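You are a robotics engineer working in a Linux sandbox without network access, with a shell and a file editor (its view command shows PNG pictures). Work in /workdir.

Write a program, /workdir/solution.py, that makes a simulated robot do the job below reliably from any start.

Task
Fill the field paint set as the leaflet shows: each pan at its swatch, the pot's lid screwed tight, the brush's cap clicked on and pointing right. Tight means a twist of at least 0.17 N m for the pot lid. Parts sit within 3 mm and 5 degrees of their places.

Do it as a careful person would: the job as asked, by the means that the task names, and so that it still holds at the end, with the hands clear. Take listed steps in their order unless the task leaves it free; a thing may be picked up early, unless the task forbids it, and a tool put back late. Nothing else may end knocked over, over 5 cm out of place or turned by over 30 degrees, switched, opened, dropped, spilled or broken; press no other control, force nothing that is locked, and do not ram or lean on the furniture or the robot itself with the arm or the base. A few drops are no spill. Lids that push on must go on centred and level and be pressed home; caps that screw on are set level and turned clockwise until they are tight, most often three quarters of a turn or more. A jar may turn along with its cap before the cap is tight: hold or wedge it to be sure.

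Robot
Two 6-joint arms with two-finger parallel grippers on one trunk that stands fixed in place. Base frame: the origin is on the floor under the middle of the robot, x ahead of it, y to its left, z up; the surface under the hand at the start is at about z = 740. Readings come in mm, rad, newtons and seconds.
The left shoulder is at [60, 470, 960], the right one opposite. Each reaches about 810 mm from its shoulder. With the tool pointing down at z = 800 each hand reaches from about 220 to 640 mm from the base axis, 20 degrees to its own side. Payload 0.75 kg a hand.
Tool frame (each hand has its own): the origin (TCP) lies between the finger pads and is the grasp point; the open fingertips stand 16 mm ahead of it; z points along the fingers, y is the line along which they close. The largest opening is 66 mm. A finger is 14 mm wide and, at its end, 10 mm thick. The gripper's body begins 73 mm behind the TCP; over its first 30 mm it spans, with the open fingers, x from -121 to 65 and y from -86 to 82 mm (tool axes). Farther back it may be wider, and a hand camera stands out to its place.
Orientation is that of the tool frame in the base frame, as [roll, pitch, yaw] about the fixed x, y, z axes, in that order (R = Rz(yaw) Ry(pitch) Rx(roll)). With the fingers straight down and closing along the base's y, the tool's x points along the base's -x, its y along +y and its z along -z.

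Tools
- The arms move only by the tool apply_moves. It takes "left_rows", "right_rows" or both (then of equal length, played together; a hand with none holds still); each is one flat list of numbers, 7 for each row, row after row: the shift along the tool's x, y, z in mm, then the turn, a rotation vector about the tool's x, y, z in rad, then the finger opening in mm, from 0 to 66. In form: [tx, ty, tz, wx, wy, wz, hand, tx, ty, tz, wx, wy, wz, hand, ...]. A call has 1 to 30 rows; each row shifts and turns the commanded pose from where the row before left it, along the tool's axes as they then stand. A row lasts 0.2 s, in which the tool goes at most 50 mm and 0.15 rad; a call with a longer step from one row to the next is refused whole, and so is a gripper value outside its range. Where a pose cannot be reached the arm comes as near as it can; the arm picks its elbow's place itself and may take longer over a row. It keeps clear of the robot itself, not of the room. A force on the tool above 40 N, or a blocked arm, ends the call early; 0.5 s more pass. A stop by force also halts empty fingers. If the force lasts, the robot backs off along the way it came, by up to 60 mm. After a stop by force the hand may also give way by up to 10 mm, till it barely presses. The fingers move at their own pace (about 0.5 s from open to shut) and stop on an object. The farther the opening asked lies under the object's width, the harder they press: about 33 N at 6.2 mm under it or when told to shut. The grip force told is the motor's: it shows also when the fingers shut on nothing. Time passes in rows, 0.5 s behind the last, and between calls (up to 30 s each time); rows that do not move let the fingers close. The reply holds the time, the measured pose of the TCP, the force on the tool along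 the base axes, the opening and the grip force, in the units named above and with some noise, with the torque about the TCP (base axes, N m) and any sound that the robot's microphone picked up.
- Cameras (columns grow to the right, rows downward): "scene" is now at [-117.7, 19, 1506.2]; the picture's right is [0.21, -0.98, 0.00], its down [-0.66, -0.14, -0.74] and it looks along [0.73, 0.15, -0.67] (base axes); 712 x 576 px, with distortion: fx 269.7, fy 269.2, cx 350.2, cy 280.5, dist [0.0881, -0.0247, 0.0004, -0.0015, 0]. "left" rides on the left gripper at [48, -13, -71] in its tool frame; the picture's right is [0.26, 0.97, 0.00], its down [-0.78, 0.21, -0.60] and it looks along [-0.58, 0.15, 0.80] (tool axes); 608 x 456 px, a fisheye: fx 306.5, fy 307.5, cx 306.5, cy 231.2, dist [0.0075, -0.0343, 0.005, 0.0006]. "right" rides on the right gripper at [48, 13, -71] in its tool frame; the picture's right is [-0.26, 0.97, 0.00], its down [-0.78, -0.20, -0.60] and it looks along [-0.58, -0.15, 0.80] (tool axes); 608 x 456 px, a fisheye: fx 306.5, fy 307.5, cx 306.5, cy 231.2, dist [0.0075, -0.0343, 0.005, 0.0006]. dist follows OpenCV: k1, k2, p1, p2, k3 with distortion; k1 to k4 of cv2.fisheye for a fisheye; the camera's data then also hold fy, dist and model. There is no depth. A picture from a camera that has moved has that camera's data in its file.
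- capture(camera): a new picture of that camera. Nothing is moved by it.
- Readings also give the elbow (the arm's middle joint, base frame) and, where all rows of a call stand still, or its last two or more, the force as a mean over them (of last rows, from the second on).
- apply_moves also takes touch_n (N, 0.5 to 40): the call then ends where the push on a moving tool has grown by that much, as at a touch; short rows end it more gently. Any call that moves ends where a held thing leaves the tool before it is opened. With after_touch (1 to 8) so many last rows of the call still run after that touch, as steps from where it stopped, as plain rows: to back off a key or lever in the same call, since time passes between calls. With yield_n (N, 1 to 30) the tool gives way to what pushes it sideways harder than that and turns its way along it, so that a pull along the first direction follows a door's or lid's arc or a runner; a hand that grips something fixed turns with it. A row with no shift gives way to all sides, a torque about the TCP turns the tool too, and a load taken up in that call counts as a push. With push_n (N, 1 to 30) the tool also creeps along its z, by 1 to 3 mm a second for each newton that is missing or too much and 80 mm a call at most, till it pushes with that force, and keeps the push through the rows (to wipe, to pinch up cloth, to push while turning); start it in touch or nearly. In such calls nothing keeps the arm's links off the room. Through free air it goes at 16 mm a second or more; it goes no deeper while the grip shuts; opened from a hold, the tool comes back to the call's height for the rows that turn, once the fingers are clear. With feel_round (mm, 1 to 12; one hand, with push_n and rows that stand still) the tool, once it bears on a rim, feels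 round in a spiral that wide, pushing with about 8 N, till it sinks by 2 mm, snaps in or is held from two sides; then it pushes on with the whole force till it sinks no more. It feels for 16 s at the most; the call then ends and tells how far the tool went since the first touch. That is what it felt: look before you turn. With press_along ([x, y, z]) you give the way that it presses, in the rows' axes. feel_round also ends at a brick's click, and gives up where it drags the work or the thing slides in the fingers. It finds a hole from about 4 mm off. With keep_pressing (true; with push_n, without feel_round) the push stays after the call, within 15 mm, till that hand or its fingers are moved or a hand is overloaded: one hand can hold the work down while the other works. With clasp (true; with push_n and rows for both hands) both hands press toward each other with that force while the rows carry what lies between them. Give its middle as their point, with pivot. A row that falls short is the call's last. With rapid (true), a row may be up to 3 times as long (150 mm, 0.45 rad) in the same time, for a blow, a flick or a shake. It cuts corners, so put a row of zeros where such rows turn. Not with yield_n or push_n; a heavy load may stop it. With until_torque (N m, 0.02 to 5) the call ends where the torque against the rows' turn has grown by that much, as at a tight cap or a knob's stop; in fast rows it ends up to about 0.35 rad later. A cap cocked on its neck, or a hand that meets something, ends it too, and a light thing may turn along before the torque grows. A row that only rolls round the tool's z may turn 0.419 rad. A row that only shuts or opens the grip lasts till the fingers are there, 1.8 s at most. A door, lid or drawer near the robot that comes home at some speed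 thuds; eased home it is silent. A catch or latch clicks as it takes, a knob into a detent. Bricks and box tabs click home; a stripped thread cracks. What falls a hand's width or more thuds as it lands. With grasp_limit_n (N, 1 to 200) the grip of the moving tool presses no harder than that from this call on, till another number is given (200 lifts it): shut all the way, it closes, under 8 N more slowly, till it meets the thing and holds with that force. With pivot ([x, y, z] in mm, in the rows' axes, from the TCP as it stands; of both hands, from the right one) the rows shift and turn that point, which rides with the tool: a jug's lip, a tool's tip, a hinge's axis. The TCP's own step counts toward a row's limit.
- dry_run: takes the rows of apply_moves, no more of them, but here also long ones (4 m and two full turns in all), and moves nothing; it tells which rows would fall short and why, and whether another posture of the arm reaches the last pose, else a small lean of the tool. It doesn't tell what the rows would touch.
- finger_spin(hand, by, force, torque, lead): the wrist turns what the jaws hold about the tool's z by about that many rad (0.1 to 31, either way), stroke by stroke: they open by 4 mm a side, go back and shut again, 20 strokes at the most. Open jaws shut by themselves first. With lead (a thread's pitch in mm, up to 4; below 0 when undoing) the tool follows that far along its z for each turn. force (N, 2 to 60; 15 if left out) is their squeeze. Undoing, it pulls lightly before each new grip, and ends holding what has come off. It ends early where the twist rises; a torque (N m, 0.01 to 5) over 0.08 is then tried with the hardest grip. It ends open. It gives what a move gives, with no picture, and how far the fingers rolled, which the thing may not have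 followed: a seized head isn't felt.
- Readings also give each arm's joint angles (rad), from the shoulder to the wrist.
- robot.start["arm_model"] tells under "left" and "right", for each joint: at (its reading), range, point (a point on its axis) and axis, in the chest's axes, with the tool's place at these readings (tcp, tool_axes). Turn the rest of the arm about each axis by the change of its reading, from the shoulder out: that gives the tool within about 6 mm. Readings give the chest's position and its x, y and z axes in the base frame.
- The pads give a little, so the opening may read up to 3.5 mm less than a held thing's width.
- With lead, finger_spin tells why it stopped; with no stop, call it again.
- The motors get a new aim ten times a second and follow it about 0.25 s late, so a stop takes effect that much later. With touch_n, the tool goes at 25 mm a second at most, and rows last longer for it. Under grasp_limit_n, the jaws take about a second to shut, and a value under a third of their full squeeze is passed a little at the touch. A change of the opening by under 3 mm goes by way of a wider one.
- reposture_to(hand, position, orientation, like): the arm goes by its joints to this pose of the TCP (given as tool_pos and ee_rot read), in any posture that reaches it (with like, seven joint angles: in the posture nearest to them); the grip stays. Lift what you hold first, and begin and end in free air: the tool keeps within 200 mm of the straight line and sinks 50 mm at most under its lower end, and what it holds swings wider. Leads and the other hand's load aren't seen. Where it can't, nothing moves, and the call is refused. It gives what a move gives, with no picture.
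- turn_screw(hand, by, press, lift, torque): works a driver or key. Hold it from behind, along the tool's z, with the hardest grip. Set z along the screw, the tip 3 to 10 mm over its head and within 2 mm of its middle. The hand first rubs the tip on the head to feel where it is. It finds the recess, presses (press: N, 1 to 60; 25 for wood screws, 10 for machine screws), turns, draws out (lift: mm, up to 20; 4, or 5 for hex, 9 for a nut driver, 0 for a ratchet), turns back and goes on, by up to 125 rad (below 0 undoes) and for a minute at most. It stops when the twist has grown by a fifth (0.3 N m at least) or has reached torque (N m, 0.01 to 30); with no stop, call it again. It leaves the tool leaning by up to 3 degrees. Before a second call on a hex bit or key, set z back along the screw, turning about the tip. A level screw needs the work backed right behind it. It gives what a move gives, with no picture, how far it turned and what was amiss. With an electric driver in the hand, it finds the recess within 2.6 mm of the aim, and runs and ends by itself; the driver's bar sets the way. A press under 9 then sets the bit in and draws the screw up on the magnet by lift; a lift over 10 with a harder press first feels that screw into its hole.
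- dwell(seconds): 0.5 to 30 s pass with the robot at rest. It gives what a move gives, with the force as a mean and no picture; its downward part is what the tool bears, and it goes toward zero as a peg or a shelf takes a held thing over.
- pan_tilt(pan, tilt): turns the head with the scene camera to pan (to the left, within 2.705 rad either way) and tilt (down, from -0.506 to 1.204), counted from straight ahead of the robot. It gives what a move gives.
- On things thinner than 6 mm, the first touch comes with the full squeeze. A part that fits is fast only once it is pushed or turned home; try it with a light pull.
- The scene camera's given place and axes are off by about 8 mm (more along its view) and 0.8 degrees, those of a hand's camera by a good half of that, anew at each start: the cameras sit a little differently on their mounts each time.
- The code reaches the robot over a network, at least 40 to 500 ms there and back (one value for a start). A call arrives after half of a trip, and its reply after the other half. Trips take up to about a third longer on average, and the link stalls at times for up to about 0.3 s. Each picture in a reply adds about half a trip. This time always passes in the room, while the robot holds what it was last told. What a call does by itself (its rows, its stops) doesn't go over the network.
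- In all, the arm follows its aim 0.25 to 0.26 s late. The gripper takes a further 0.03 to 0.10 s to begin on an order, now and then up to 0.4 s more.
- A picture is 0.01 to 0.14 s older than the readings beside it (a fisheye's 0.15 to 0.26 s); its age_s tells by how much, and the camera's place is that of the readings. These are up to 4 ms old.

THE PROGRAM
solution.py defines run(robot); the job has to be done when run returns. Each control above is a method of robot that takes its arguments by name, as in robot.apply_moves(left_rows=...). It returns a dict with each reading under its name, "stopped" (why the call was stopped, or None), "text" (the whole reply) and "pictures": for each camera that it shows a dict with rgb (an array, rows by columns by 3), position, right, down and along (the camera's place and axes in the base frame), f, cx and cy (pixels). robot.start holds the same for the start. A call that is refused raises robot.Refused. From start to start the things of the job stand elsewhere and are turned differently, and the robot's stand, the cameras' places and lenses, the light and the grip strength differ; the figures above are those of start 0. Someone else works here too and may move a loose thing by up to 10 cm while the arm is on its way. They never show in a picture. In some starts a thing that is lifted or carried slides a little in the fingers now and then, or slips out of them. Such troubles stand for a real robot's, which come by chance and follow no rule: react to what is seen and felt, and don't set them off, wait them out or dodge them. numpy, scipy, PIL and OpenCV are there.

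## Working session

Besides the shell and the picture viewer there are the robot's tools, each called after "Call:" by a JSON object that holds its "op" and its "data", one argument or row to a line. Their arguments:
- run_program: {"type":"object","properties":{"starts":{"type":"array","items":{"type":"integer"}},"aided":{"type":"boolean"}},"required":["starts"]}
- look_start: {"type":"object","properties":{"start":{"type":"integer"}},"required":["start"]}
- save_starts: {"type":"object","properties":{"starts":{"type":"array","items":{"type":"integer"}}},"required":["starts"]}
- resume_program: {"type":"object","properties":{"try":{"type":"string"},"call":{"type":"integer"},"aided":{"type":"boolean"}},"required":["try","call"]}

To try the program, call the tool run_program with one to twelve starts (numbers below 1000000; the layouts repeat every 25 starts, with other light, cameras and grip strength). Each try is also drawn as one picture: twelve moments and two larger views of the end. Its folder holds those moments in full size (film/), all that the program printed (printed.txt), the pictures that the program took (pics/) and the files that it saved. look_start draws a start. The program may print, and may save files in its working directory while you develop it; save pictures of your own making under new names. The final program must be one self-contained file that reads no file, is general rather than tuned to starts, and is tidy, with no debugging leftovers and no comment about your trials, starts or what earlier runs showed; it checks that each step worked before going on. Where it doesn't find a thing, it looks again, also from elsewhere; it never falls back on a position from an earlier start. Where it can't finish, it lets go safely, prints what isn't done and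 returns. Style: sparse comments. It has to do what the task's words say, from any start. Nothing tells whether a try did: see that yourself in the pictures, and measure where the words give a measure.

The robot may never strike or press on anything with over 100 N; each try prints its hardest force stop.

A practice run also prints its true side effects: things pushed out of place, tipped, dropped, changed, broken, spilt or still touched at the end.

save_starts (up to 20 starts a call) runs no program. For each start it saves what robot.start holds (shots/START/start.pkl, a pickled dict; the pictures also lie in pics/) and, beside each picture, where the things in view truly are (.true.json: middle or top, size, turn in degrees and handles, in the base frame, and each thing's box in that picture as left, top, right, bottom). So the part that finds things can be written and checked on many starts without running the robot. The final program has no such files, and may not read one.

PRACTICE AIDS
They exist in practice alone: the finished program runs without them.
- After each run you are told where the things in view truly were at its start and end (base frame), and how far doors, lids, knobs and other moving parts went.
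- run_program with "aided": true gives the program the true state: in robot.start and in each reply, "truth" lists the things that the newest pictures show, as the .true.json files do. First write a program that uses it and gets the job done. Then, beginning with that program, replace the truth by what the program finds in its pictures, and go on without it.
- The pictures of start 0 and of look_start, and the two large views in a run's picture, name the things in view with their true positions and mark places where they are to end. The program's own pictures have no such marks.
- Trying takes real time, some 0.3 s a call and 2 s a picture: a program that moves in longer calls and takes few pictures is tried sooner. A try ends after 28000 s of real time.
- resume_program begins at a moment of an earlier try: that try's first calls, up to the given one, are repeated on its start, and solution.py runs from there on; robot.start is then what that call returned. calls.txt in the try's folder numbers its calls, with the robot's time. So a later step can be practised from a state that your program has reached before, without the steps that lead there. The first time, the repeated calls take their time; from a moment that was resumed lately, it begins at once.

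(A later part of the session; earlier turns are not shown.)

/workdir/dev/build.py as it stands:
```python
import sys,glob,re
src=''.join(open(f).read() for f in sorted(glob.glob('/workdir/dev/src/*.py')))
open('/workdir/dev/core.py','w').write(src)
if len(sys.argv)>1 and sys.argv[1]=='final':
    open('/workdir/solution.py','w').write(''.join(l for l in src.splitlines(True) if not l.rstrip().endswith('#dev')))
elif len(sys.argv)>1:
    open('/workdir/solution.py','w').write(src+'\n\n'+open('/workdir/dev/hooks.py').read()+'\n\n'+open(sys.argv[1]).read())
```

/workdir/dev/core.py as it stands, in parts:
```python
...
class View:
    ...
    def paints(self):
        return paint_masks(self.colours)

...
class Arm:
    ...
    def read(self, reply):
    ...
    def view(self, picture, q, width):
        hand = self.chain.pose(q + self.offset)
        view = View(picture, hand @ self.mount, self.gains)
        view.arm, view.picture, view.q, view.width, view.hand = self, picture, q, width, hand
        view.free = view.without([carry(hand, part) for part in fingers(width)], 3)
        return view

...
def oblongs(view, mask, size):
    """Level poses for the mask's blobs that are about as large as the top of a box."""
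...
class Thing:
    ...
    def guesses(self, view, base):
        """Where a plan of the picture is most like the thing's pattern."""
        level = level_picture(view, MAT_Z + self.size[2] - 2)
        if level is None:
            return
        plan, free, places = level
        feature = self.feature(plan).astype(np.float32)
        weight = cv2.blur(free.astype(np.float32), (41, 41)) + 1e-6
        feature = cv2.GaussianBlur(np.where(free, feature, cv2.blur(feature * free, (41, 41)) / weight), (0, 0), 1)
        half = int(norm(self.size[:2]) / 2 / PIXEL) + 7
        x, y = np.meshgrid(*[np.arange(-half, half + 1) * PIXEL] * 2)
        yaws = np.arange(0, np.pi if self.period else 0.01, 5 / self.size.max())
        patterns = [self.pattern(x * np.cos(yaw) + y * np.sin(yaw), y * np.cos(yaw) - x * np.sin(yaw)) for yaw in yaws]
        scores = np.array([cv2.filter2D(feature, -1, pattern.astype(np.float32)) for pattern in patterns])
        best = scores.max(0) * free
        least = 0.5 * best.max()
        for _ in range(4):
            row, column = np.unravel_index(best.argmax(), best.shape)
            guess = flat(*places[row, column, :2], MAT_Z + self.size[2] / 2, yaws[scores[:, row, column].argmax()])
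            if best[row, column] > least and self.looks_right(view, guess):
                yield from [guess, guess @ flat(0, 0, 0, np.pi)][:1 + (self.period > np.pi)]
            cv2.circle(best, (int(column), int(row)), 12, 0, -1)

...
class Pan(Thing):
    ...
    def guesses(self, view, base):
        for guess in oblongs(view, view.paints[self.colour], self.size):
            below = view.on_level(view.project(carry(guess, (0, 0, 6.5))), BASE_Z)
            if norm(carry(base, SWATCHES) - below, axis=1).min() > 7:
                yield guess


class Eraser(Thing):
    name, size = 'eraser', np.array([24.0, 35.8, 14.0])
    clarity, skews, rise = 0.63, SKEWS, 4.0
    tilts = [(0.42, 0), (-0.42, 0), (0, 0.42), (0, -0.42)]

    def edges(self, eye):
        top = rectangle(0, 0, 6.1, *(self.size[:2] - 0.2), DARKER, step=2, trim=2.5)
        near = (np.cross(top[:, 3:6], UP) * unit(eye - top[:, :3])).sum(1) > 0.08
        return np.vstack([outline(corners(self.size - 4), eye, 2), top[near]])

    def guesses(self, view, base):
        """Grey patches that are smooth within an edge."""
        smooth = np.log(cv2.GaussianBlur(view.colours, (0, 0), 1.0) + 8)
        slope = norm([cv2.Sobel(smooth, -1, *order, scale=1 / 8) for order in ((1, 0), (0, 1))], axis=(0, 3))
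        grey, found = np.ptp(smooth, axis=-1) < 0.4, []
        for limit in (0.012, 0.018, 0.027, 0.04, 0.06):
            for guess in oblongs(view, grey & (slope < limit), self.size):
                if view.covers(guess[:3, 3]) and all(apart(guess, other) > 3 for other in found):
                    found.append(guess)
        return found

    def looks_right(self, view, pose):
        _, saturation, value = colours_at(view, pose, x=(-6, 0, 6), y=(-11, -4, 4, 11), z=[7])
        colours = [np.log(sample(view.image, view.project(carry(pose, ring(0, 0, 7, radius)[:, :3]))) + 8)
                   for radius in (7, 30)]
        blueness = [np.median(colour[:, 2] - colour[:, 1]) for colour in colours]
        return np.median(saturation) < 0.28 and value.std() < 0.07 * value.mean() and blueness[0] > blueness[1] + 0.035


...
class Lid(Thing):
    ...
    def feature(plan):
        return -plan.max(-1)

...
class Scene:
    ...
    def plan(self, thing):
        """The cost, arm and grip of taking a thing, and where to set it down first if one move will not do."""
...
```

```bash
cd /workdir/dev; sed -n 381,720p src/g_*.py
```

```text
        self.move(arm, raised(arm.pose, 15), pace=10)

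    def slide_on(self, arm, way):
        """Dips the cap's mouth into the groove ahead of the bristles and slides it over them."""
        cap, trim = arm.load, np.zeros(3)
        self.aim(arm, self.hand_for(cap, raised(cap.dipped(cap.slide[0]), 8)), 1.2)
        for gap in cap.slide:
            self.move(arm, self.hand_for(cap, shifted(cap.dipped(gap), trim)), pace=3, touching=True)
            miss = carry(self.load_pose(arm) - cap.dipped(gap), cap.mouth)
            say('    slide', gap, miss, trim, self.tru(arm, 'brush', 'base'))  #dev
            if norm(miss[1:]) > 3.5:
                self.move(arm, shifted(arm.pose, self.scene.base[:3, :3] @ (cap.slide[0] - gap, 0, 1)), pace=4, rest=0)
                self.move(arm, raised(arm.pose, 15), pace=10)
                return
            trim = np.clip(trim - miss * (0, 0.6, 0.7), -4, 4)
        self.release(arm)
        say('    slid', self.tru(arm, 'brush', 'base'))  #dev
        cap.placed = True

    def tru(self, arm, *names):  #dev
        T = arm.reply.get('truth') or []; T = T['things'] if isinstance(T, dict) else T  #dev
        return ' | '.join(f"{t['name'].split()[-1]} {t['centre']} y{t['yaw']:.0f} t{t['tilt']}" for t in T if any(n in t['name'] for n in names))  #dev

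    def inspect(self, arm, *things):
        """Looks from where the hand is for the base, and for the things in their places."""
        view = arm.look()
        view.free, free = view.without([carry(thing.pose, thing.solid) for thing in things], 4), view.free
        found = self.see_base(view)
        view.free = free
        return all([self.sits(view, thing) for thing in things]) and found

    def over_lid(self, arm):
        """Looks at the lid from above with the wrist wound back. Gives the pose that grips it."""
        lid = self.scene.lid

        def grip():
            return arm.wound_back(flat(*lid.pose[:3, 3]) @ lid.grip(0))

        arm.opening = OPEN
        for _ in range(3):
            self.travel(arm, raised(grip(), 30))
            if self.inspect(arm, lid) and apart(arm.pose, grip()) < 10:
                return grip()
        raise Trouble('the lid was not seen on the pot')

    def heard(self, arm):  #dev
        return arm.reply.get('heard', '')  #dev

    def run_down(self):
        """Turns the lid down its thread stroke by stroke, pressing the pot lightly into its hollow."""
        scene, lid = self.scene, self.scene.lid
        arm = min(self.arms, key=lambda arm: scene.seating(arm, lid, lid.grip(0)[None])[0][0])
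        met = False
        for _ in range(5):
            grip = self.over_lid(arm)
            height = carry(inv(scene.base @ lid.seat), lid.pose[:3, 3])[2]
            say('   height', height)  #dev
            if height < 0.7 + met:
                lid.fast = True
                return
            arm.opening = lid.size[0] + PLAY
            self.move(arm, raised(grip, 12), pace=12, rest=0)
            self.aim(arm, grip, 1.2, 1.3)
            arm.grip(lid.size[0] - SQUEEZE)
            if not arm.holding:
                raise Trouble('the fingers did not close on the lid')
            arm.roll(0, 1, rest=4, push_n=10, keep_pressing=True)
            arm.roll(2 * WRIST_TURN, 0.2, until_torque=0.1, push_n=10)
            say('    twist', arm.force, arm.moment, self.tru(arm, 'pot'))  #dev
            met = bool(arm.stopped)
            if met and 'torque' not in arm.stopped:
                raise Trouble(f'the {arm.side} arm was stopped: {arm.stopped}')
            self.move(arm, arm.pose, touching=True)
            arm.grip(lid.size[0] + PLAY)
            self.move(arm, raised(arm.pose, 20), pace=10, rest=0)

    def meeting(self, arm, holder):
        """The pose, aslant, in which one hand can hold the pot's side while the other turns the lid."""
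        poses = np.array([frame((x, y, z), turn(UP * (aside - 90 * holder.outward) * DEG) @ turn((0, 45 * DEG, 0)))
                          for x, y, z, aside in product((350, 410, 470), range(-80, 81, 40), (830, 860), (-15, 0, 15))])
        costs = sum(self.scene.effort(who, poses @ grip, OPEN)
                    for who, grip in ((holder, SIDE_GRIP), (holder, SIDE_GRIP @ STANDOFF), (arm, arm.load.grip(0))))
        say('  meeting', poses[costs.argmin()][:3, 3], costs.min())  #dev
        return poses[costs.argmin()]

    def tighten(self, arm):
        """The other hand holds the pot's body while this one twists the lid tight."""
        pot, holder = arm.load, self.other(arm)
        meeting = self.meeting(arm, holder)
        starts = np.array([meeting @ flat(0, 0, 0, heading * DEG) @ pot.grip(0) for heading in (120, 90, 60, 30)])
        self.travel(arm, starts[np.nanargmax(arm.room_to_roll(starts))])
        self.look(arm)
        grip = frame((arm.pose @ pot.held)[:3, 3], meeting[:3, :3]) @ SIDE_GRIP
        holder.opening = OPEN
        self.travel(holder, grip @ STANDOFF, alone=False)
        try:
            self.move(holder, grip @ frame((0, 0, -42)), pace=16, rest=0)
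            self.move(holder, grip, pace=8)
            holder.grip(pot.size[0] - SQUEEZE)
            say('    holder', (inv(grip) @ holder.pose)[:3, 3], holder.width, holder.force, self.tru(holder, 'pot'))  #dev
            if not pot.size[0] - Pot.give < holder.width < pot.size[0] + 1:
                raise Trouble('the fingers did not close on the pot')
            twists = [0.0]
            while len(twists) < 16 and not pot.fast:
                arm.roll(0.14, 0.08, rest=2)
                twists.append(-arm.pose[:3, 2] @ arm.moment)
                say('    wring', twists[-1], arm.reply[arm.side + '_gripper_force'], arm.reply[holder.side + '_gripper_force'], arm.reply[holder.side + '_gripper_width'], self.tru(arm, 'pot'), self.heard(arm))  #dev
                if arm.stopped:
                    raise Trouble(f'the {arm.side} arm was stopped: {arm.stopped}')
                pot.fast = np.mean(twists[-2:]) > TIGHT
        finally:
            holder.grip(OPEN)
            holder.go(grip @ STANDOFF, pace=16)

    def hold_base(self, arm):
        """Presses the base onto the mat with shut fingers, behind the groove's closed end."""
        scene = self.scene
        holds = np.array([frame((x, GROOVE_Y + 2, 0), pointing(heading, lean))
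                          for x, heading, lean in product((-98, -80), np.arange(16) * np.pi / 8, (0, 10 * DEG))])
        crowding = np.exp((hand_points(holds, 0)[..., 0].max(1) + 25) / 8)
        hold = scene.base @ holds[(scene.effort(arm, raised(scene.base, 12) @ holds, 0) + crowding).argmin()]
        arm.opening = 0.0
        self.travel(arm, raised(hold, 30))
        self.move(arm, raised(hold, 4), pace=8, rest=0)
        self.move(arm, raised(hold, -9), pace=3, touching=True)
        say('    hold', carry(inv(scene.base), arm.pose[:3, 3]), arm.force, self.tru(arm, 'base'))  #dev
        if abs(self.headroom(arm.pose, 0)) > 4:
            raise Trouble('the base could not be held')

    def click_on(self):
        """One hand holds the base while the other pushes the cap along the groove till it snaps."""
        scene, cap = self.scene, self.scene.cap

        def behind(x, y=0.0, z=0.0):
            """Shut fingers just above the base and behind the cap, when that is x from its place."""
            return scene.base @ cap.seat @ frame((cap.size[0] / 2 + 7 + x, y, z + 1), pointing(np.pi, 10 * DEG))

        stroke = np.array([behind(40, 0, 20), behind(-15, 0, 20)])
        arm = min(self.arms, key=lambda arm: scene.effort(arm, stroke, 0).sum())
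        holder = self.other(arm)
        self.hold_base(holder)
        arm.opening = OPEN
        self.travel(arm, behind(-10, 0, 60), alone=False)
        self.inspect(arm, scene.brush, cap)
        if not (scene.brush.placed and cap.placed):
            raise Trouble('the cap was not seen in line with the brush')
        gap = carry(inv(scene.base @ cap.seat), cap.pose[:3, 3])[0]
        arm.opening = 0.0
        self.move(arm, behind(gap + 9, 0, 40), behind(gap + 9, 0, 15), pace=10, rest=0)
        self.aim(arm, behind(gap + 9), 1.5, 1.0)
        trim, arm.sounds = np.zeros(2), ''
        for x in [x for x in (16, 8) if x < gap + 9] + list(range(3, -24, -2)):
            self.move(arm, behind(x, *trim), pace=3, touching=True)
            off = (arm.pose - behind(0))[:3, 3] @ scene.base[:3, :3]
            say('    push', x, off, trim, arm.force @ scene.base[:3, :3], self.tru(arm, 'brush', 'base'), arm.sounds)  #dev
            trim = np.clip(trim - 0.6 * off[1:], -6, 6)
            if 'snap' in arm.sounds or norm(arm.force) > 31:
                break
        self.move(arm, behind(off[0] + 12), behind(off[0] + 20, 0, 35), pace=8, rest=0)
        cap.fast = 'snap' in arm.sounds
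        self.move(holder, raised(holder.pose, 30), pace=10)
        arm.opening = holder.opening = OPEN
        if not cap.fast:
            raise Trouble('the cap did not snap on')

    def look_closely(self, point, angles):
        """A near view of a point, by the arm and from the heading and lean that come easiest."""
        options = []
        for arm in self.arms:
            poses = np.array([arm.facing(point, distance, pointing(*angle))
                              for angle, distance in product(angles, (135, 150))])
            costs = self.scene.effort(arm, poses, OPEN) + arm.detour(poses) + [0, 0.5] * len(angles)
            options.append((costs.min(), arm, poses[costs.argmin()]))
        cost, arm, pose = min(options, key=lambda option: option[0])
        if cost > HOPELESS:
            raise Trouble(f'no hand can look closely at {point.round()}')
        arm.opening = OPEN
        self.travel(arm, pose)
        return arm.look()

    def find_mouth(self):
        """Looks at the cap along its length to tell its mouth from its shut end."""
        cap = self.scene.cap
        for _ in range(3):
            if cap.pose is None:
                self.seek(cap)
            headings = [yaw_of(cap.pose) + end + aside for end, aside in product((0, np.pi), (0, -0.3, 0.3))]
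            view = self.look_closely(cap.pose[:3, 3], [(heading, 30 * DEG) for heading in headings])
            self.spot(view, cap)
            toward = None if cap.pose is None else unit(carry(inv(cap.pose), view.eye))[0]
            if toward is not None and abs(toward) > 0.5:
                if cap.shows_mouth(view, np.sign(toward)) == (toward > 0):
                    cap.pose = cap.pose @ flat(0, 0, 0, np.pi)
                cap.mouth_seen = True
                return
        raise Trouble("the cap's mouth was not made out")

    def bring(self, thing):
        """One go at a thing: it ends in its place, or lies where it is easier to take."""
        scene = self.scene
        arm, grip, rest = self.hover_over(thing)
        self.take(arm, thing, grip)
        if isinstance(thing, ShutPot) and not thing.fast:
            self.tighten(arm)
        put = {scene.lid: self.cover, scene.brush: self.lay, scene.cap: self.slide_on}.get(thing, self.insert)
        for _ in range(3 * (rest is None and (thing is not scene.cap or scene.brush.placed))):
            way = self.line_up(arm)
            if way is None:
                thing.misses[arm.side] += 1
                break
            put(arm, way)
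            if not arm.load:
                if not thing.placed:
                    self.inspect(arm, thing)
                return
        self.set_down(arm, rest)

    def recover(self):
        """Frees both hands and lifts them clear."""
        for arm in self.arms:
            thing = arm.load
            if thing and arm.holding:
                try:
                    self.move(arm, raised(arm.pose, 20), pace=10)
                    self.set_down(arm)
                except Trouble as trouble:
                    print(trouble)
            if arm.load:
                thing.last_seen, arm.load = arm.pose[:3, 3], None
                thing.lose()
            if arm.pose[2, 3] < BASE_Z + 50:
                if arm.width > 3:
                    arm.grip(arm.width + 6)
                arm.go(raised(arm.pose, 35), pace=12)
            arm.opening = OPEN

    def work_on(self, thing):
        """The next step toward a thing's place; a brush that has left its own is first freed of the cap."""
        scene = self.scene
        fasten = {scene.lid: self.run_down, scene.cap: self.click_on}.get(thing)
        if thing in (scene.brush, scene.cap) and not scene.brush.placed:
            capped = scene.cap in scene.standing() and in_groove(scene.base, scene.cap.pose)
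            self.bring(scene.cap if capped else scene.brush)
        elif thing.placed and fasten:
            fasten()
        else:
            self.bring(thing)

    def place(self, thing):
        for _ in range(8):
            if thing.done:
                break
            say('==', thing.name)  #dev
            try:
                self.work_on(thing)
            except Trouble as trouble:
                say('  TROUBLE', trouble)  #dev
                thing.trouble = trouble
                self.scene.shunned.append(self.goal)
                self.recover()
        self.scene.shunned.clear()
        return thing.done

    def fill(self):
        """Puts in, in the leaflet's order, whatever is not yet in."""
        scene = self.scene
        for thing in scene.pans + [scene.eraser, scene.plate]:
            self.place(thing)
        if self.place(scene.pot) and scene.lid in scene.things and self.place(scene.lid):
            scene.pot = scene.join(scene.pot, ShutPot())
            self.place(scene.pot)
        if self.place(scene.brush) and scene.cap in scene.things and self.place(scene.cap):
            scene.brush = scene.join(scene.brush, CappedBrush())

    def check(self):
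        """Looks the set over from near by; what is not seen in its place from any of three sides counts as out."""
        scene = self.scene
        doubtful = [thing for thing in scene.things if thing.placed]
        while doubtful:
            thing = doubtful[0]
            for heading in (0, 55, -55):
                group = [other.pose[:3, 3] for other in doubtful
                         if apart(other.pose, thing.pose) < (10 if heading else 75)]
                angles = [((heading + aside) * DEG, lean * DEG)
                          for aside, lean in product((0, 20, -20), (0, 12, 24, 36))]
                view = self.look_closely(np.mean(group, 0), angles)
                if self.see_base(view):
                    doubtful = [other for other in doubtful if not self.confirms(view, other)]
                else:
                    self.seek_base([view.arm])
                if thing not in doubtful:
                    break
            else:
                thing.placed = False
                doubtful.remove(thing)

    def confirms(self, view, thing):
        free, pose = view.free, thing.pose
        if norm(view.eye - pose[:3, 3]) > 168:
            return False
        tall = [other for other in self.scene.standing(thing) if other.size[2] > 20 and apart(other.pose, pose) > 10]
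        view.free = view.without([carry(other.pose, other.solid) for other in tall])
        sits = self.sits(view, thing)
        view.free, thing.placed, thing.pose = free, True, thing.pose if sits else pose
        return sits

    def withdraw(self):
        self.recover()
        for arm in self.arms:
            try:
                self.park(arm)
            except Trouble as trouble:
                print(trouble)


def run(robot):
    job = Job(robot)
    try:
        job.set_up()
        for _ in range(3):
            job.fill()
            if any(thing.placed for thing in job.scene.things):
                job.check()
            if all(thing.done for thing in job.scene.things):
                break
    except Trouble as trouble:
        print(trouble)
    job.withdraw()
    undone = [thing for thing in job.scene.things if not thing.done]
    for thing in undone:
        state = thing.fastening if thing.placed else 'in its place'
        print(f'Not done: the {thing.name} is not {state}.', thing.trouble or '')
    if not undone:
        print('The paint set is filled.')
```

```bash
cd /workdir/dev; for f in c6.py d1.py d2.py d3.py drops.py x21.py t31.py x12.py hooks.py sub.py m38.py; do echo "#### $f"; cat $f; done; ls ..; ls ../tries 2>/dev/null | tail -50
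```

```text
#### c6.py
# detection with and without balancing, under added casts
import sys,importlib,pickle,glob,cv2,numpy as np
M=importlib.import_module(sys.argv[1]); cast=np.array(eval(sys.argv[2]))
def load(f): return np.clip(cv2.imread(f)[:,:,::-1]*cast,0,255).astype(np.uint8)
class R: pass
hit,wrong={}, []
for d in sorted(glob.glob('/workdir/runs/028_*'))[::int(sys.argv[3])]:
    log=pickle.load(open(d+'/log.pkl','rb')); r=R(); r.start=log['start']
    for s in('left','right'): r.start['pictures'][s]['rgb']=load(f'{d}/pics/000_{s}.png')
    arms={s:M.Arm(r,s) for s in('left','right')}
    F=sorted((f for f in glob.glob(d+'/pics/*.png') if not f.split('/')[-1].startswith('000')),key=lambda f:int(f.split('/')[-1].split('_')[0]))
    files=dict(zip([i+1 for i,c in enumerate(log['calls']) if c[0]=='capture'],F))
    views={n:kw for n,k,kw in log['notes'] if k=='view'}
    n0,st=[(n,kw) for n,k,kw in log['notes'] if k=='scene' and kw['fixtures']][0]
    for n,kw in views.items():
        if n>n0 or n not in files or n<8: continue
        a=arms[kw['side']]; src=[k for k in views.values() if k['side']==kw['side']][-1]; a.offset,a.mount=src['offset'],src['mount']
        pic=dict(log['calls'][n-1][2]['pictures'][kw['side']]);pic['rgb']=load(files[n]); v=a.view(pic,kw['q'],kw['width'])
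        for t in M.Scene([]).things:
            fit=t.find(v,st['base']); p=st['things'][t.name]['pose']
            if fit and p is not None:
                if M.apart(fit.pose,p)<12: hit[t.name]=hit.get(t.name,0)+1
                else: wrong.append((d[-3:],n,t.name,round(float(fit.share),2)))
print(sys.argv[1:3],' '.join(f'{t.name[:6]} {hit.get(t.name,0)}' for t in M.Scene([]).things),'wrong',wrong)
#### d1.py
import glob,re
for f in sorted(glob.glob('/workdir/runs/041_*/log.txt')):
    L=open(f).read().splitlines(); print(f.split('/')[-2])
    end={l.split('END ')[1].split(' [')[0]:l.split('END ')[1] for l in L if 'END ' in l}
    for i,l in enumerate(L):
        if 'refound' in l:
            name=l.split('refound ')[1].split(' None')[0].split(' (')[0]; e=[v for k,v in end.items() if name.split()[0] in k.split() and (name!='pot' or 'water' in k) and (name!='brush' or 'pocket' in k)]
            tilt=float(e[0].split()[-1]) if e else -1
            if 'None' in l or (tilt>3 and name not in('cap','brush')): print('  ',l.split()[0],name,'NOT FOUND' if 'None' in l else 'found '+re.sub(r'array|np.float64|\s+',' ',l.split('(',1)[1].split('))')[0])[:60],'|',e[0].split('[')[1] if e else '?')
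        if 'TROUBLE' in l and 'dropped' not in l: print('  ',l[:130])
#### d2.py
from t31 import *
def truth(R,n):
    T=R.log['calls'][n-1][2].get('truth') or [];return T['things'] if isinstance(T,dict) else T
def key(name): return {'pot':'water pot','brush':'pocket brush','lid':'pot lid','cap':'brush cap','eraser':'grey eraser'}.get(name,name.replace(' pan',' full pan'))
if __name__=='__main__':
  ims=[]
  for f in sorted(glob.glob('/workdir/runs/041_*/log.txt')):
    nm=f.split('/')[-2];R=Run(nm)
    for l in open(f):
        if 'refound' in l and 'None' in l:
            n=int(l.split()[0]);name=l.split('refound ')[1].split(' None')[0]
            t=[t for t in truth(R,n) if t['name']==key(name)]
            if not t: continue
            v=R.view(n);ims.append(show(v,[],2.6,around(v,t[0]['centre'],45),label=f"{nm[-3:]} {n} {name[:6]} {t[0]['tilt']}"))
  print(t[0]);sheet(ims,7)
#### d3.py
from d2 import *
ims=[]
for nm,n in (('041_start300',236),('041_start313',233),('041_start317',255)):
    R=Run(nm);v=R.view(n);s=scene(R,n);t=Lid();c=np.array([x for x in truth(R,n) if x['name']=='pot lid'][0]['centre'])
    G=list(t.guesses(v,s.base));print(nm,c,[g[:3,3] for g in G])
    g=flat(*v.on_level(v.project(c+(0,0,6)),MAT_Z+12)[:2],MAT_Z+6)
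    f=t.settle(v,g,s.base,MAT_Z);_,sat,val=colours_at(v,f.pose,x=(-11,0,11),y=(-11,0,11),z=[6])
    print('  ',f.pose[:3,3],f.share,f.seen,v.covers(f.pose[:3,3]),np.median(sat),val.max()/v.brightness,val.std(),t.accepts(v,f))
    ims.append(show(v,[f],3,around(v,c,70),gamma=0.6))
sheet(ims,3)
#### drops.py
import random
DROP={'armed':False}
_play=Arm.play
def play(self,rows,**o):
    if DROP['armed'] and self.load and len(rows)>7:
        DROP['armed']=False
        k=random.randrange(2,min(len(rows),28)-3); w=self.width+5
        rows=[r if i<k else r[:6]+[min(66,w)] for i,r in enumerate(rows[:k+3])]+[[0.]*6+[min(66,w)]]*3
        name=self.load.name
        _play(self,rows); self.opening=min(66,w)
        self.command,self.way,self.doubt=self.chain.pose(self.q),np.zeros(6),1.0
        T=self.robot.capture(camera=self.side).get('truth') or []; T=T['things'] if isinstance(T,dict) else T
        say('  DROP',name,'row',k,'hand',self.pose[:3,3],'slant',slant(self.pose)/DEG,[(t['centre'],t['yaw'],t['tilt']) for t in T if name.split()[0] in t['name']])
        self.stopped='dropped'
        return
    _play(self,rows,**o)
Arm.play=play
#### x21.py
import random
DROP={'armed':False}
_play=Arm.play
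def play(self,rows,**o):
    if DROP['armed'] and self.load and len(rows)>7:
        DROP['armed']=False
        k=random.randrange(2,min(len(rows),28)-3); w=self.width+5
        rows=[r if i<k else r[:6]+[min(66,w)] for i,r in enumerate(rows[:k+3])]+[[0.]*6+[min(66,w)]]*3
        name=self.load.name
        _play(self,rows); self.opening=min(66,w)
        self.command,self.way,self.doubt=self.chain.pose(self.q),np.zeros(6),1.0
        T=self.robot.capture(camera=self.side).get('truth') or []; T=T['things'] if isinstance(T,dict) else T
        say('  DROP',name,'row',k,'hand',self.pose[:3,3],'slant',slant(self.pose)/DEG,[(t['centre'],t['yaw'],t['tilt']) for t in T if name.split()[0] in t['name']])
        self.stopped='dropped'
        return
    _play(self,rows,**o)
Arm.play=play
def fill(self):
    s=self.scene
    for thing in s.things:
        say('==',thing.name)
        try:
            if thing is s.plate:
                g=Plate.grips; Plate.grips=lambda self:(lambda G:G[self.widths(G)<40] if not self.ribbed else G)(g(self)); thing.ribbed=False
                try:
                    arm,grip,rest=self.hover_over(thing); self.take(arm,thing,grip); thing.ribbed=True; self.set_down(arm,rest)
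                except Trouble as t: say('  TROUBLE ribs',t); self.recover()
                thing.ribbed=True
            if thing is s.cap: thing.mouth_seen=True
            arm,grip,rest=self.hover_over(thing); self.take(arm,thing,grip); DROP['armed']=True
            if rest is None: self.line_up(arm)
            self.set_down(arm,rest)
        except Trouble as t:
            say('  TROUBLE',t); self.recover(); DROP['armed']=False
            if thing.pose is None:
                v=next(self.lookouts(self.arms,thing.last_seen)); self.see_base(v); self.notice(v,[thing])
                say('  refound',thing.name,None if thing.pose is None else (thing.pose[:3,3],tilt_of(thing.pose)/DEG),self.tru(v.arm,thing.name.split()[0]))
    for a in self.arms: self.park(a)
    T=a.robot.capture(camera='scene')['truth']; T=T['things'] if isinstance(T,dict) else T
    for t in T: say('END',t['name'],t['centre'],t['yaw'],t['tilt'])
    raise RuntimeError('enough')
Job.fill=fill
run=logged(run)
#### t31.py
from tr import *
# plan for things that lie on the base
def scene(R,n):
    st=[kw for m,kw in R.notes('scene') if m<=n][-1];arms=list(R.arms.values())
    for a in arms:
        g=[kw for m,kw in R.notes('go') if m<=n and kw['side']==a.side][-1];a.q,a.offset=g['q'],g['offset']
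    s=Scene(arms);s.base,s.mat,s.fixtures=st['base'],st['mat'],st['fixtures']
    if 'lid' not in st['things']: s.pot=s.join(s.pot,ShutPot())
    if 'cap' not in st['things']: s.brush=s.join(s.brush,CappedBrush())
    for t in s.things: t.__dict__.update(st['things'][t.name])
    return s
if __name__=='__main__':
  for nm,n,name in (('025_start16',142,'red pan'),('025_start16',145,'red pan'),('025_start16',487,'brush'),('025_start4',529,'brush')):
    s=scene(Run(nm),n);t=[t for t in s.things if t.name==name][0]
    c,a,g,rest=s.plan(t);print(nm,n,t.pose[:3,3],tilt_of(t.pose)/DEG,c,a.side,slant(g)/DEG,g[:3,3],rest is not None)
#### x12.py
_seek=Job.seek
def seek(self,thing,n=[0]):
    n[0]+=1
    if n[0]>10: raise RuntimeError('too many seeks')
    _seek(self,thing)
Job.seek=seek
_rec=Job.recover
def recover(self,n=[0]):
    n[0]+=1
    if n[0]>12: raise RuntimeError('too many troubles')
    _rec(self)
Job.recover=recover
run=logged(run)
#### hooks.py
import pickle as _pickle, time as _time, traceback as _traceback
np.set_printoptions(precision=2, suppress=True, linewidth=200)
LOG = {'calls': [], 'notes': []}
_t0 = _time.time()
_out = None


def say(*a):
    global _out
    if _out is None:
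        _out = open('log.txt', 'w')
    print('%3d %4.0fs' % (len(LOG['calls']), _time.time() - _t0), *[('%.2f' % v if isinstance(v, float) else v) for v in a], file=_out, flush=True)


class Spy:
    def __init__(self, robot):
        self.robot, self.start, self.Refused = robot, robot.start, robot.Refused
        LOG['start'] = self.light(robot.start)

    @staticmethod
    def light(r):
        r = dict(r)
        r['pictures'] = {k: {a: b for a, b in p.items() if a != 'rgb'} for k, p in (r.get('pictures') or {}).items()}
        return r

    def __getattr__(self, name):
        def call(**kw):
            t = _time.time()
            try:
                r = getattr(self.robot, name)(**kw)
            except self.Refused as e:
                say('REFUSED', name, e)
                raise
            LOG['calls'].append((name, kw, self.light(r), _time.time() - t))
            if r.get('stopped'):
                say('STOPPED', name, r['stopped'])
            return r
        return call


def note(kind, **kw):
    LOG['notes'].append((len(LOG['calls']), kind, kw))


def _arm_note(self, kind, **kw):
    note(kind, side=self.side, q=self.q.copy(), way=self.way.copy(), command=self.command.copy(), offset=self.offset.copy(), force=self.force, **kw)


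Arm.note = _arm_note
_look = Arm.look


def _logged_look(self):
    v = _look(self)
    v.call = len(LOG['calls'])
    note('view', side=self.side, q=self.q.copy(), width=self.width, offset=self.offset.copy(), mount=self.mount.copy())
    return v


Arm.look = _logged_look


def logged(f):
    def run(robot):
        try:
            f(Spy(robot))
        except Exception:
            say(_traceback.format_exc())
            print(_traceback.format_exc()[-600:])
        finally:
            say('end')
            _pickle.dump(LOG, open('log.pkl', 'wb'))
    return run


def restore(robot, name, call):
    """Rebuilds the job as it was at a call of an earlier try."""
    import glob
    log = _pickle.load(open(glob.glob(f'/workdir/runs/{name}*')[0] + '/log.pkl', 'rb'))
    now, robot.start = robot.start, log['start']
    LOG['start'] = log['start']
    job = Job(robot)
    for arm in job.arms:
        view = [kw for n, k, kw in log['notes'] if k == 'view' and kw['side'] == arm.side and n <= call][-1]
        go = [kw for n, k, kw in log['notes'] if k == 'go' and kw['side'] == arm.side and n <= call][-1]
        arm.offset = [kw for n, k, kw in log['notes'] if k == 'go' and kw['side'] == arm.side][-1]['offset']
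        arm.mount = [kw for n, k, kw in log['notes'] if k == 'view' and kw['side'] == arm.side][-1]['mount']
        arm.command, arm.way, arm.doubt = go['command'], go['way'], 0.35
        arm.opening = [c[1][arm.side + '_rows'][-1] for c in log['calls'][:call] if arm.side + '_rows' in c[1]][-1]
        arm.read(now)
    states = [kw for n, k, kw in log['notes'] if k == 'scene' and n <= call]
    if states:
        state = states[-1]
        job.scene.base, job.scene.mat, job.scene.fixtures = state['base'], state['mat'], state['fixtures']
        if 'lid' not in state['things']:
            job.scene.pot = job.scene.join(job.scene.pot, ShutPot())
        if 'cap' not in state['things']:
            job.scene.brush = job.scene.join(job.scene.brush, CappedBrush())
        for thing in job.scene.things:
            thing.__dict__.update(state['things'][thing.name])
        for arm, load in zip(job.arms, state['loads']):
            arm.load = next((t for t in job.scene.things if t.name == load), None)
    return job


def _snapshot(job):
    s = job.scene
    note('scene', base=s.base, mat=s.mat, fixtures=list(s.fixtures), loads=[a.load and a.load.name for a in job.arms],
         things={t.name: {k: getattr(t, k) for k in ('pose', 'held', 'last_seen', 'placed', 'fast', 'seen_from', 'turned', 'mouth_seen') if hasattr(t, k)} for t in s.things})


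_move = Job.move


def _logged_move(self, *a, **k):
    _snapshot(self)
    return _move(self, *a, **k)


Job.move = _logged_move
#### sub.py
def sub(path, old, new):
    s=open(path).read(); assert s.count(old)==1,(path,old,s.count(old)); open(path,'w').write(s.replace(old,new))
A,B,C,D,E,F,G=['/workdir/dev/src/'+n+'.py' for n in ('a_geometry','b_view','c_arm','d_base','e_things','f_scene','g_job')]
#### m38.py
import numpy as np
R={
320:"333 13 -90|368 104 770 -91|368 81 770 -90|368 59 770 -90|367 36 770 90|367 12 770 90|367 -10 770 -90|367 -33 770 -90|367 -56 770 89|367 -79 770 -90|305 71 771 90|305 -4 771 -90|305 -64 784 0|263 -24 770 180|305 -64 800 0|262 -64 770 180",
323:"379 -18 -87|408 76 770 -86|409 53 770 -86|411 30 770 93|412 7 770 94|413 -16 770 -86|415 -39 770 93|416 -61 770 -87|417 -85 770 93|419 -107 770 -87|347 39 771 93|352 -36 771 93|356 -96 784 0|310 -60 770 -177|356 -96 800 0|313 -99 770 -176",
319:"345 -53 -89|377 39 770 -89|377 16 770 -89|378 -7 770 -89|378 -30 770 -89|379 -52 770 -88|380 -75 770 -89|380 -98 770 -89|381 -121 770 -88|381 -144 770 -89|316 4 771 92|318 -71 771 -88|319 -130 784 0|275 -92 770 -179|319 -130 800 0|276 -132 770 -179",
304:"347 -102 94|320 -196 770 95|318 -173 770 94|316 -150 770 94|315 -127 770 -85|313 -105 770 94|311 -82 770 95|309 -59 770 95|308 -36 770 -86|306 -13 770 -86|379 -157 771 -86|373 -82 771 95|369 -24 784 0|414 -59 770 4|369 -24 800 0|412 -20 770 4",
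300:"386 96 -92|424 187 770 -92|423 164 770 -92|422 141 770 88|421 118 770 -92|419 95 770 88|419 72 770 -92|418 49 770 -92|417 26 770 88|416 3 770 -92|360 156 771 88|357 80 771 -92|355 22 784 0|313 62 770 177|355 22 800 0|312 23 770 177",
301:"381 1 -90|415 92 770 -90|415 69 770 -90|415 46 770 90|415 23 770 90|415 0 770 -90|415 -23 770 90|415 -46 770 -90|415 -69 770 90|415 -92 770 -90|353 59 771 90|353 -16 771 -90|353 -76 784 0|310 -37 770 -180|353 -76 800 0|310 -77 770 -180",
302:"396 -58 -90|430 34 770 90|430 11 770 -90|430 -12 770 -90|430 -35 770 90|430 -58 770 -90|430 -80 770 -90|430 -104 770 -90|430 -127 770 90|430 -150 770 -90|368 0 771 90|369 -75 771 90|368 -134 784 0|326 -96 770 -180|368 -134 800 0|326 -135 770 -180",
303:"385 -19 -92|422 71 770 -92|422 48 770 88|421 25 770 88|420 2 770 88|419 -21 770 -92|418 -43 770 -92|417 -67 770 88|416 -89 770 88|415 -113 770 88|359 39 771 -92|357 -36 771 88|355 -93 784 0|313 -54 770 178|355 -93 800 0|312 -93 770 178",
305:"382 71 -89|414 164 770 -89|414 141 770 91|415 118 770 -89|415 95 770 91|415 72 770 -89|416 49 770 -89|416 26 770 91|417 3 770 -89|417 -20 770 -89|352 129 771 91|354 54 771 -89|355 -6 784 0|312 33 770 -179|355 -6 800 0|313 -7 770 -179",
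306:"377 4 -83|401 99 770 -83|404 76 770 -84|406 53 770 96|409 30 770 96|411 8 770 -84|414 -15 770 -84|416 -38 770 -84|419 -61 770 96|421 -84 770 -84|343 58 771 -84|352 -17 771 96|359 -75 784 0|311 -42 770 -173|359 -75 800 0|316 -81 770 -173",
307:"369 3 -88|399 96 770 -88|400 73 770 -88|400 50 770 -88|401 27 770 92|402 5 770 -87|403 -18 770 93|405 -42 770 93|406 -65 770 93|407 -87 770 -87|338 60 771 -87|341 -15 771 -87|344 -74 784 0|299 -38 770 -177|344 -74 800 0|301 -77 770 -177",
308:"343 -55 -87|373 39 770 -87|375 16 770 -87|376 -7 770 93|377 -30 770 -87|378 -53 770 93|378 -76 770 93|379 -99 770 -87|380 -122 770 -87|381 -145 770 -87|313 2 771 -88|316 -73 771 92|319 -133 784 0|274 -96 770 -177|319 -133 800 0|276 -135 770 -177",
}
seats=[((i-4)*23,34) for i in range(9)]+[(-58,-28),(17,-28),(76,-28),(37.5,-71),(76,-28),(76.8,-71)]
for k,v in R.items():
    p=[np.array(x.split(),float) for x in v.split('|')]; b=p[0]; a=np.radians(b[2]); M=np.array([[np.cos(a),-np.sin(a)],[np.sin(a),np.cos(a)]])
    off=np.array([(q[:2]-b[:2])@M-s for q,s in zip(p[1:],seats)])
    ang=[(q[3]-b[2]+90)%180-90 for q in p[1:12]]
    print(k,'max off %.1f'%np.linalg.norm(off[[0,1,2,3,4,5,6,7,8,9,10,11,13]],axis=1).max(),'max turn',np.abs(ang).max(),'brush',off[12].round(1),'cap',off[14].round(1),'brush-cap %.1f'%np.linalg.norm(p[13][:2]-p[15][:2]),'lid-pot turn',(p[14][3]-p[12][3])%360)
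dev
pics
runs
shots
solution.py
start0
```

```bash
cd /workdir/dev; export OMP_NUM_THREADS=1 OPENBLAS_NUM_THREADS=1; python3 build.py; cp core.py core_a.py
python3 - <<'E'
s=open('core.py').read()
old=s[s.index("        for guess in oblongs(view, view.paints[self.colour], self.size):\n            below"):s.index("class Eraser")]
s=s.replace(old,"        return oblongs(view, view.paints[self.colour], self.size)\n\n\n")
old="        return -plan.max(-1)"
s=s.replace("least = 0.5 * best.max()\n        for _ in range(4):","least = 0.3 * best.max()\n        for _ in range(8):")
open('core_b.py','w').write(s)
E
(time timeout 550 python3 c6.py core_a "1,1,1" 2 > o1.txt) 2>&1 | grep real & (time timeout 550 python3 c6.py core_b "1,1,1" 2 > o2.txt) 2>&1 | grep real; wait; cat o1.txt o2.txt; cat tr.py
```

```text
real	2m18.403s
real	2m51.708s
['core_a', '1,1,1'] yellow 29 orange 31 red pa 22 pink p 26 purple 42 blue p 19 teal p 25 green  29 brown  29 eraser 14 mixing 15 pot 21 lid 9 brush 17 cap 6 wrong [('113', 13, 'eraser', 0.78), ('113', 29, 'eraser', 0.91), ('122', 27, 'eraser', 0.75)]
['core_b', '1,1,1'] yellow 29 orange 31 red pa 22 pink p 25 purple 41 blue p 18 teal p 25 green  28 brown  29 eraser 14 mixing 15 pot 21 lid 9 brush 17 cap 6 wrong [('100', 11, 'yellow pan', 0.78), ('100', 11, 'red pan', 0.98), ('100', 11, 'pink pan', 0.88), ('100', 11, 'purple pan', 0.85), ('100', 11, 'blue pan', 0.88), ('100', 11, 'teal pan', 0.9), ('100', 13, 'teal pan', 0.73), ('100', 16, 'pink pan', 0.82), ('100', 18, 'yellow pan', 0.82), ('100', 18, 'pink pan', 0.75), ('100', 18, 'purple pan', 0.88), ('100', 18, 'blue pan', 0.88), ('100', 20, 'yellow pan', 0.73), ('100', 20, 'blue pan', 0.73), ('100', 22, 'pink pan', 0.83), ('100', 22, 'blue pan', 0.8), ('100', 22, 'teal pan', 0.78), ('100',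 22, 'green pan', 0.77), ('100', 24, 'yellow pan', 0.8), ('100', 24, 'red pan', 0.73), ('100', 24, 'purple pan', 0.8), ('100', 24, 'blue pan', 0.82), ('100', 26, 'blue pan', 0.75), ('100', 26, 'green pan', 0.75), ('100', 32, 'green pan', 0.82), ('100', 34, 'teal pan', 0.75), ('104', 20, 'purple pan', 0.73), ('104', 22, 'teal pan', 0.75), ('113', 11, 'blue pan', 0.77), ('113', 11, 'green pan', 0.75), ('113', 13, 'eraser', 0.78), ('113', 16, 'pink pan', 0.73), ('113', 16, 'purple pan', 0.77), ('113', 16, 'blue pan', 0.8), ('113', 16, 'green pan', 0.87), ('113', 22, 'teal pan', 0.97), ('113', 22, 'green pan', 0.77), ('113', 22, 'brown pan', 0.82), ('113', 24, 'orange pan', 0.75), ('113', 24, 'pink pan', 0.73), ('113', 24, 'blue pan', 0.75), ('113', 29, 'eraser', 0.91), ('113', 36, 'purple pan', 0.77), ('113', 36, 'teal pan', 0.73), ('113', 36, 'green pan', 0.75), ('118', 9, 'green pan', 0.72), ('118', 11, 'pink pan', 0.82), ('118', 11, 'purple pan', 0.85), ('118', 11, 'blue pan', 0.87), ('118', 16, 'pink pan', 0.75), ('118', 16, 'purple pan', 0.87), ('118', 22, 'purple pan', 0.83), ('118', 22, 'blue pan', 0.88), ('118', 22, 'green pan', 0.97), ('118', 24, 'yellow pan', 0.73), ('118', 31, 'green pan', 0.93), ('118', 36, 'teal pan', 0.73), ('120', 11, 'orange pan', 0.85), ('120', 11, 'red pan', 0.81), ('120', 11, 'pink pan', 0.87), ('120', 11, 'blue pan', 0.83), ('120', 13, 'red pan', 0.73), ('120', 13, 'pink pan', 0.75), ('120', 13, 'blue pan', 0.73), ('120', 16, 'pink pan', 0.87), ('120', 16, 'purple pan', 0.82), ('120', 16, 'blue pan', 0.82), ('120', 16, 'teal pan', 0.73), ('120', 16, 'brown pan', 0.73), ('120', 18, 'pink pan', 0.82), ('120', 18, 'blue pan', 0.85), ('120', 18, 'teal pan', 0.93), ('120', 18, 'green pan', 0.88), ('120', 18, 'brown pan', 0.87), ('120', 22, 'pink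 pan', 0.9), ('120', 22, 'purple pan', 0.93), ('120', 22, 'blue pan', 0.97), ('120', 22, 'teal pan', 0.92), ('120', 22, 'green pan', 0.87), ('120', 22, 'brown pan', 0.77), ('120', 24, 'red pan', 0.75), ('120', 24, 'blue pan', 0.75), ('120', 26, 'teal pan', 0.77), ('122', 11, 'yellow pan', 0.75), ('122', 11, 'red pan', 0.87), ('122', 11, 'pink pan', 0.87), ('122', 11, 'purple pan', 0.9), ('122', 11, 'blue pan', 0.92), ('122', 13, 'blue pan', 0.73), ('122', 13, 'teal pan', 0.73), ('122', 13, 'brown pan', 0.73), ('122', 16, 'orange pan', 0.75), ('122', 16, 'red pan', 0.75), ('122', 16, 'pink pan', 0.8), ('122', 16, 'purple pan', 0.78), ('122', 16, 'blue pan', 0.75), ('122', 18, 'blue pan', 0.75), ('122', 18, 'teal pan', 0.78), ('122', 18, 'green pan', 0.77), ('122', 22, 'red pan', 0.88), ('122', 22, 'purple pan', 0.88), ('122', 22, 'blue pan', 0.95), ('122', 22, 'teal pan', 0.9), ('122', 22, 'green pan', 0.75), ('122', 22, 'brown pan', 0.85), ('122', 24, 'yellow pan', 0.73), ('122', 24, 'blue pan', 0.75), ('122', 27, 'eraser', 0.75), ('122', 29, 'pink pan', 0.73)]
import sys
from draw import *
def things(r):
    T=r.get('truth') or [];T=T['things'] if isinstance(T,dict) else T
    return {t['name']:t for t in T}
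if __name__=='__main__':
    R=Run(sys.argv[1]);a,b=int(sys.argv[2]),int(sys.argv[3])
    for n in range(a,b+1):
        name,kw,r,dt=R.log['calls'][n-1];T=things(r)
        side='left' if 'left_rows' in kw or kw.get('camera')=='left' or kw.get('hand')=='left' else 'right'
        s=' | '.join(f"{k.split()[0]} {np.array(t['centre'])} y{t['yaw']:.0f} t{t['tilt']}" for k,t in T.items() if any(w in k for w in sys.argv[4:]))
        print(n,name[:5],side[0],len(kw.get(side+'_rows',[]))//7,r.get(side+'_tool_pos'),r.get(side+'_gripper_width'),r.get(side+'_ft_force'),s,r.get('stopped') or '',r.get('sound') or r.get('sounds') or '')
```

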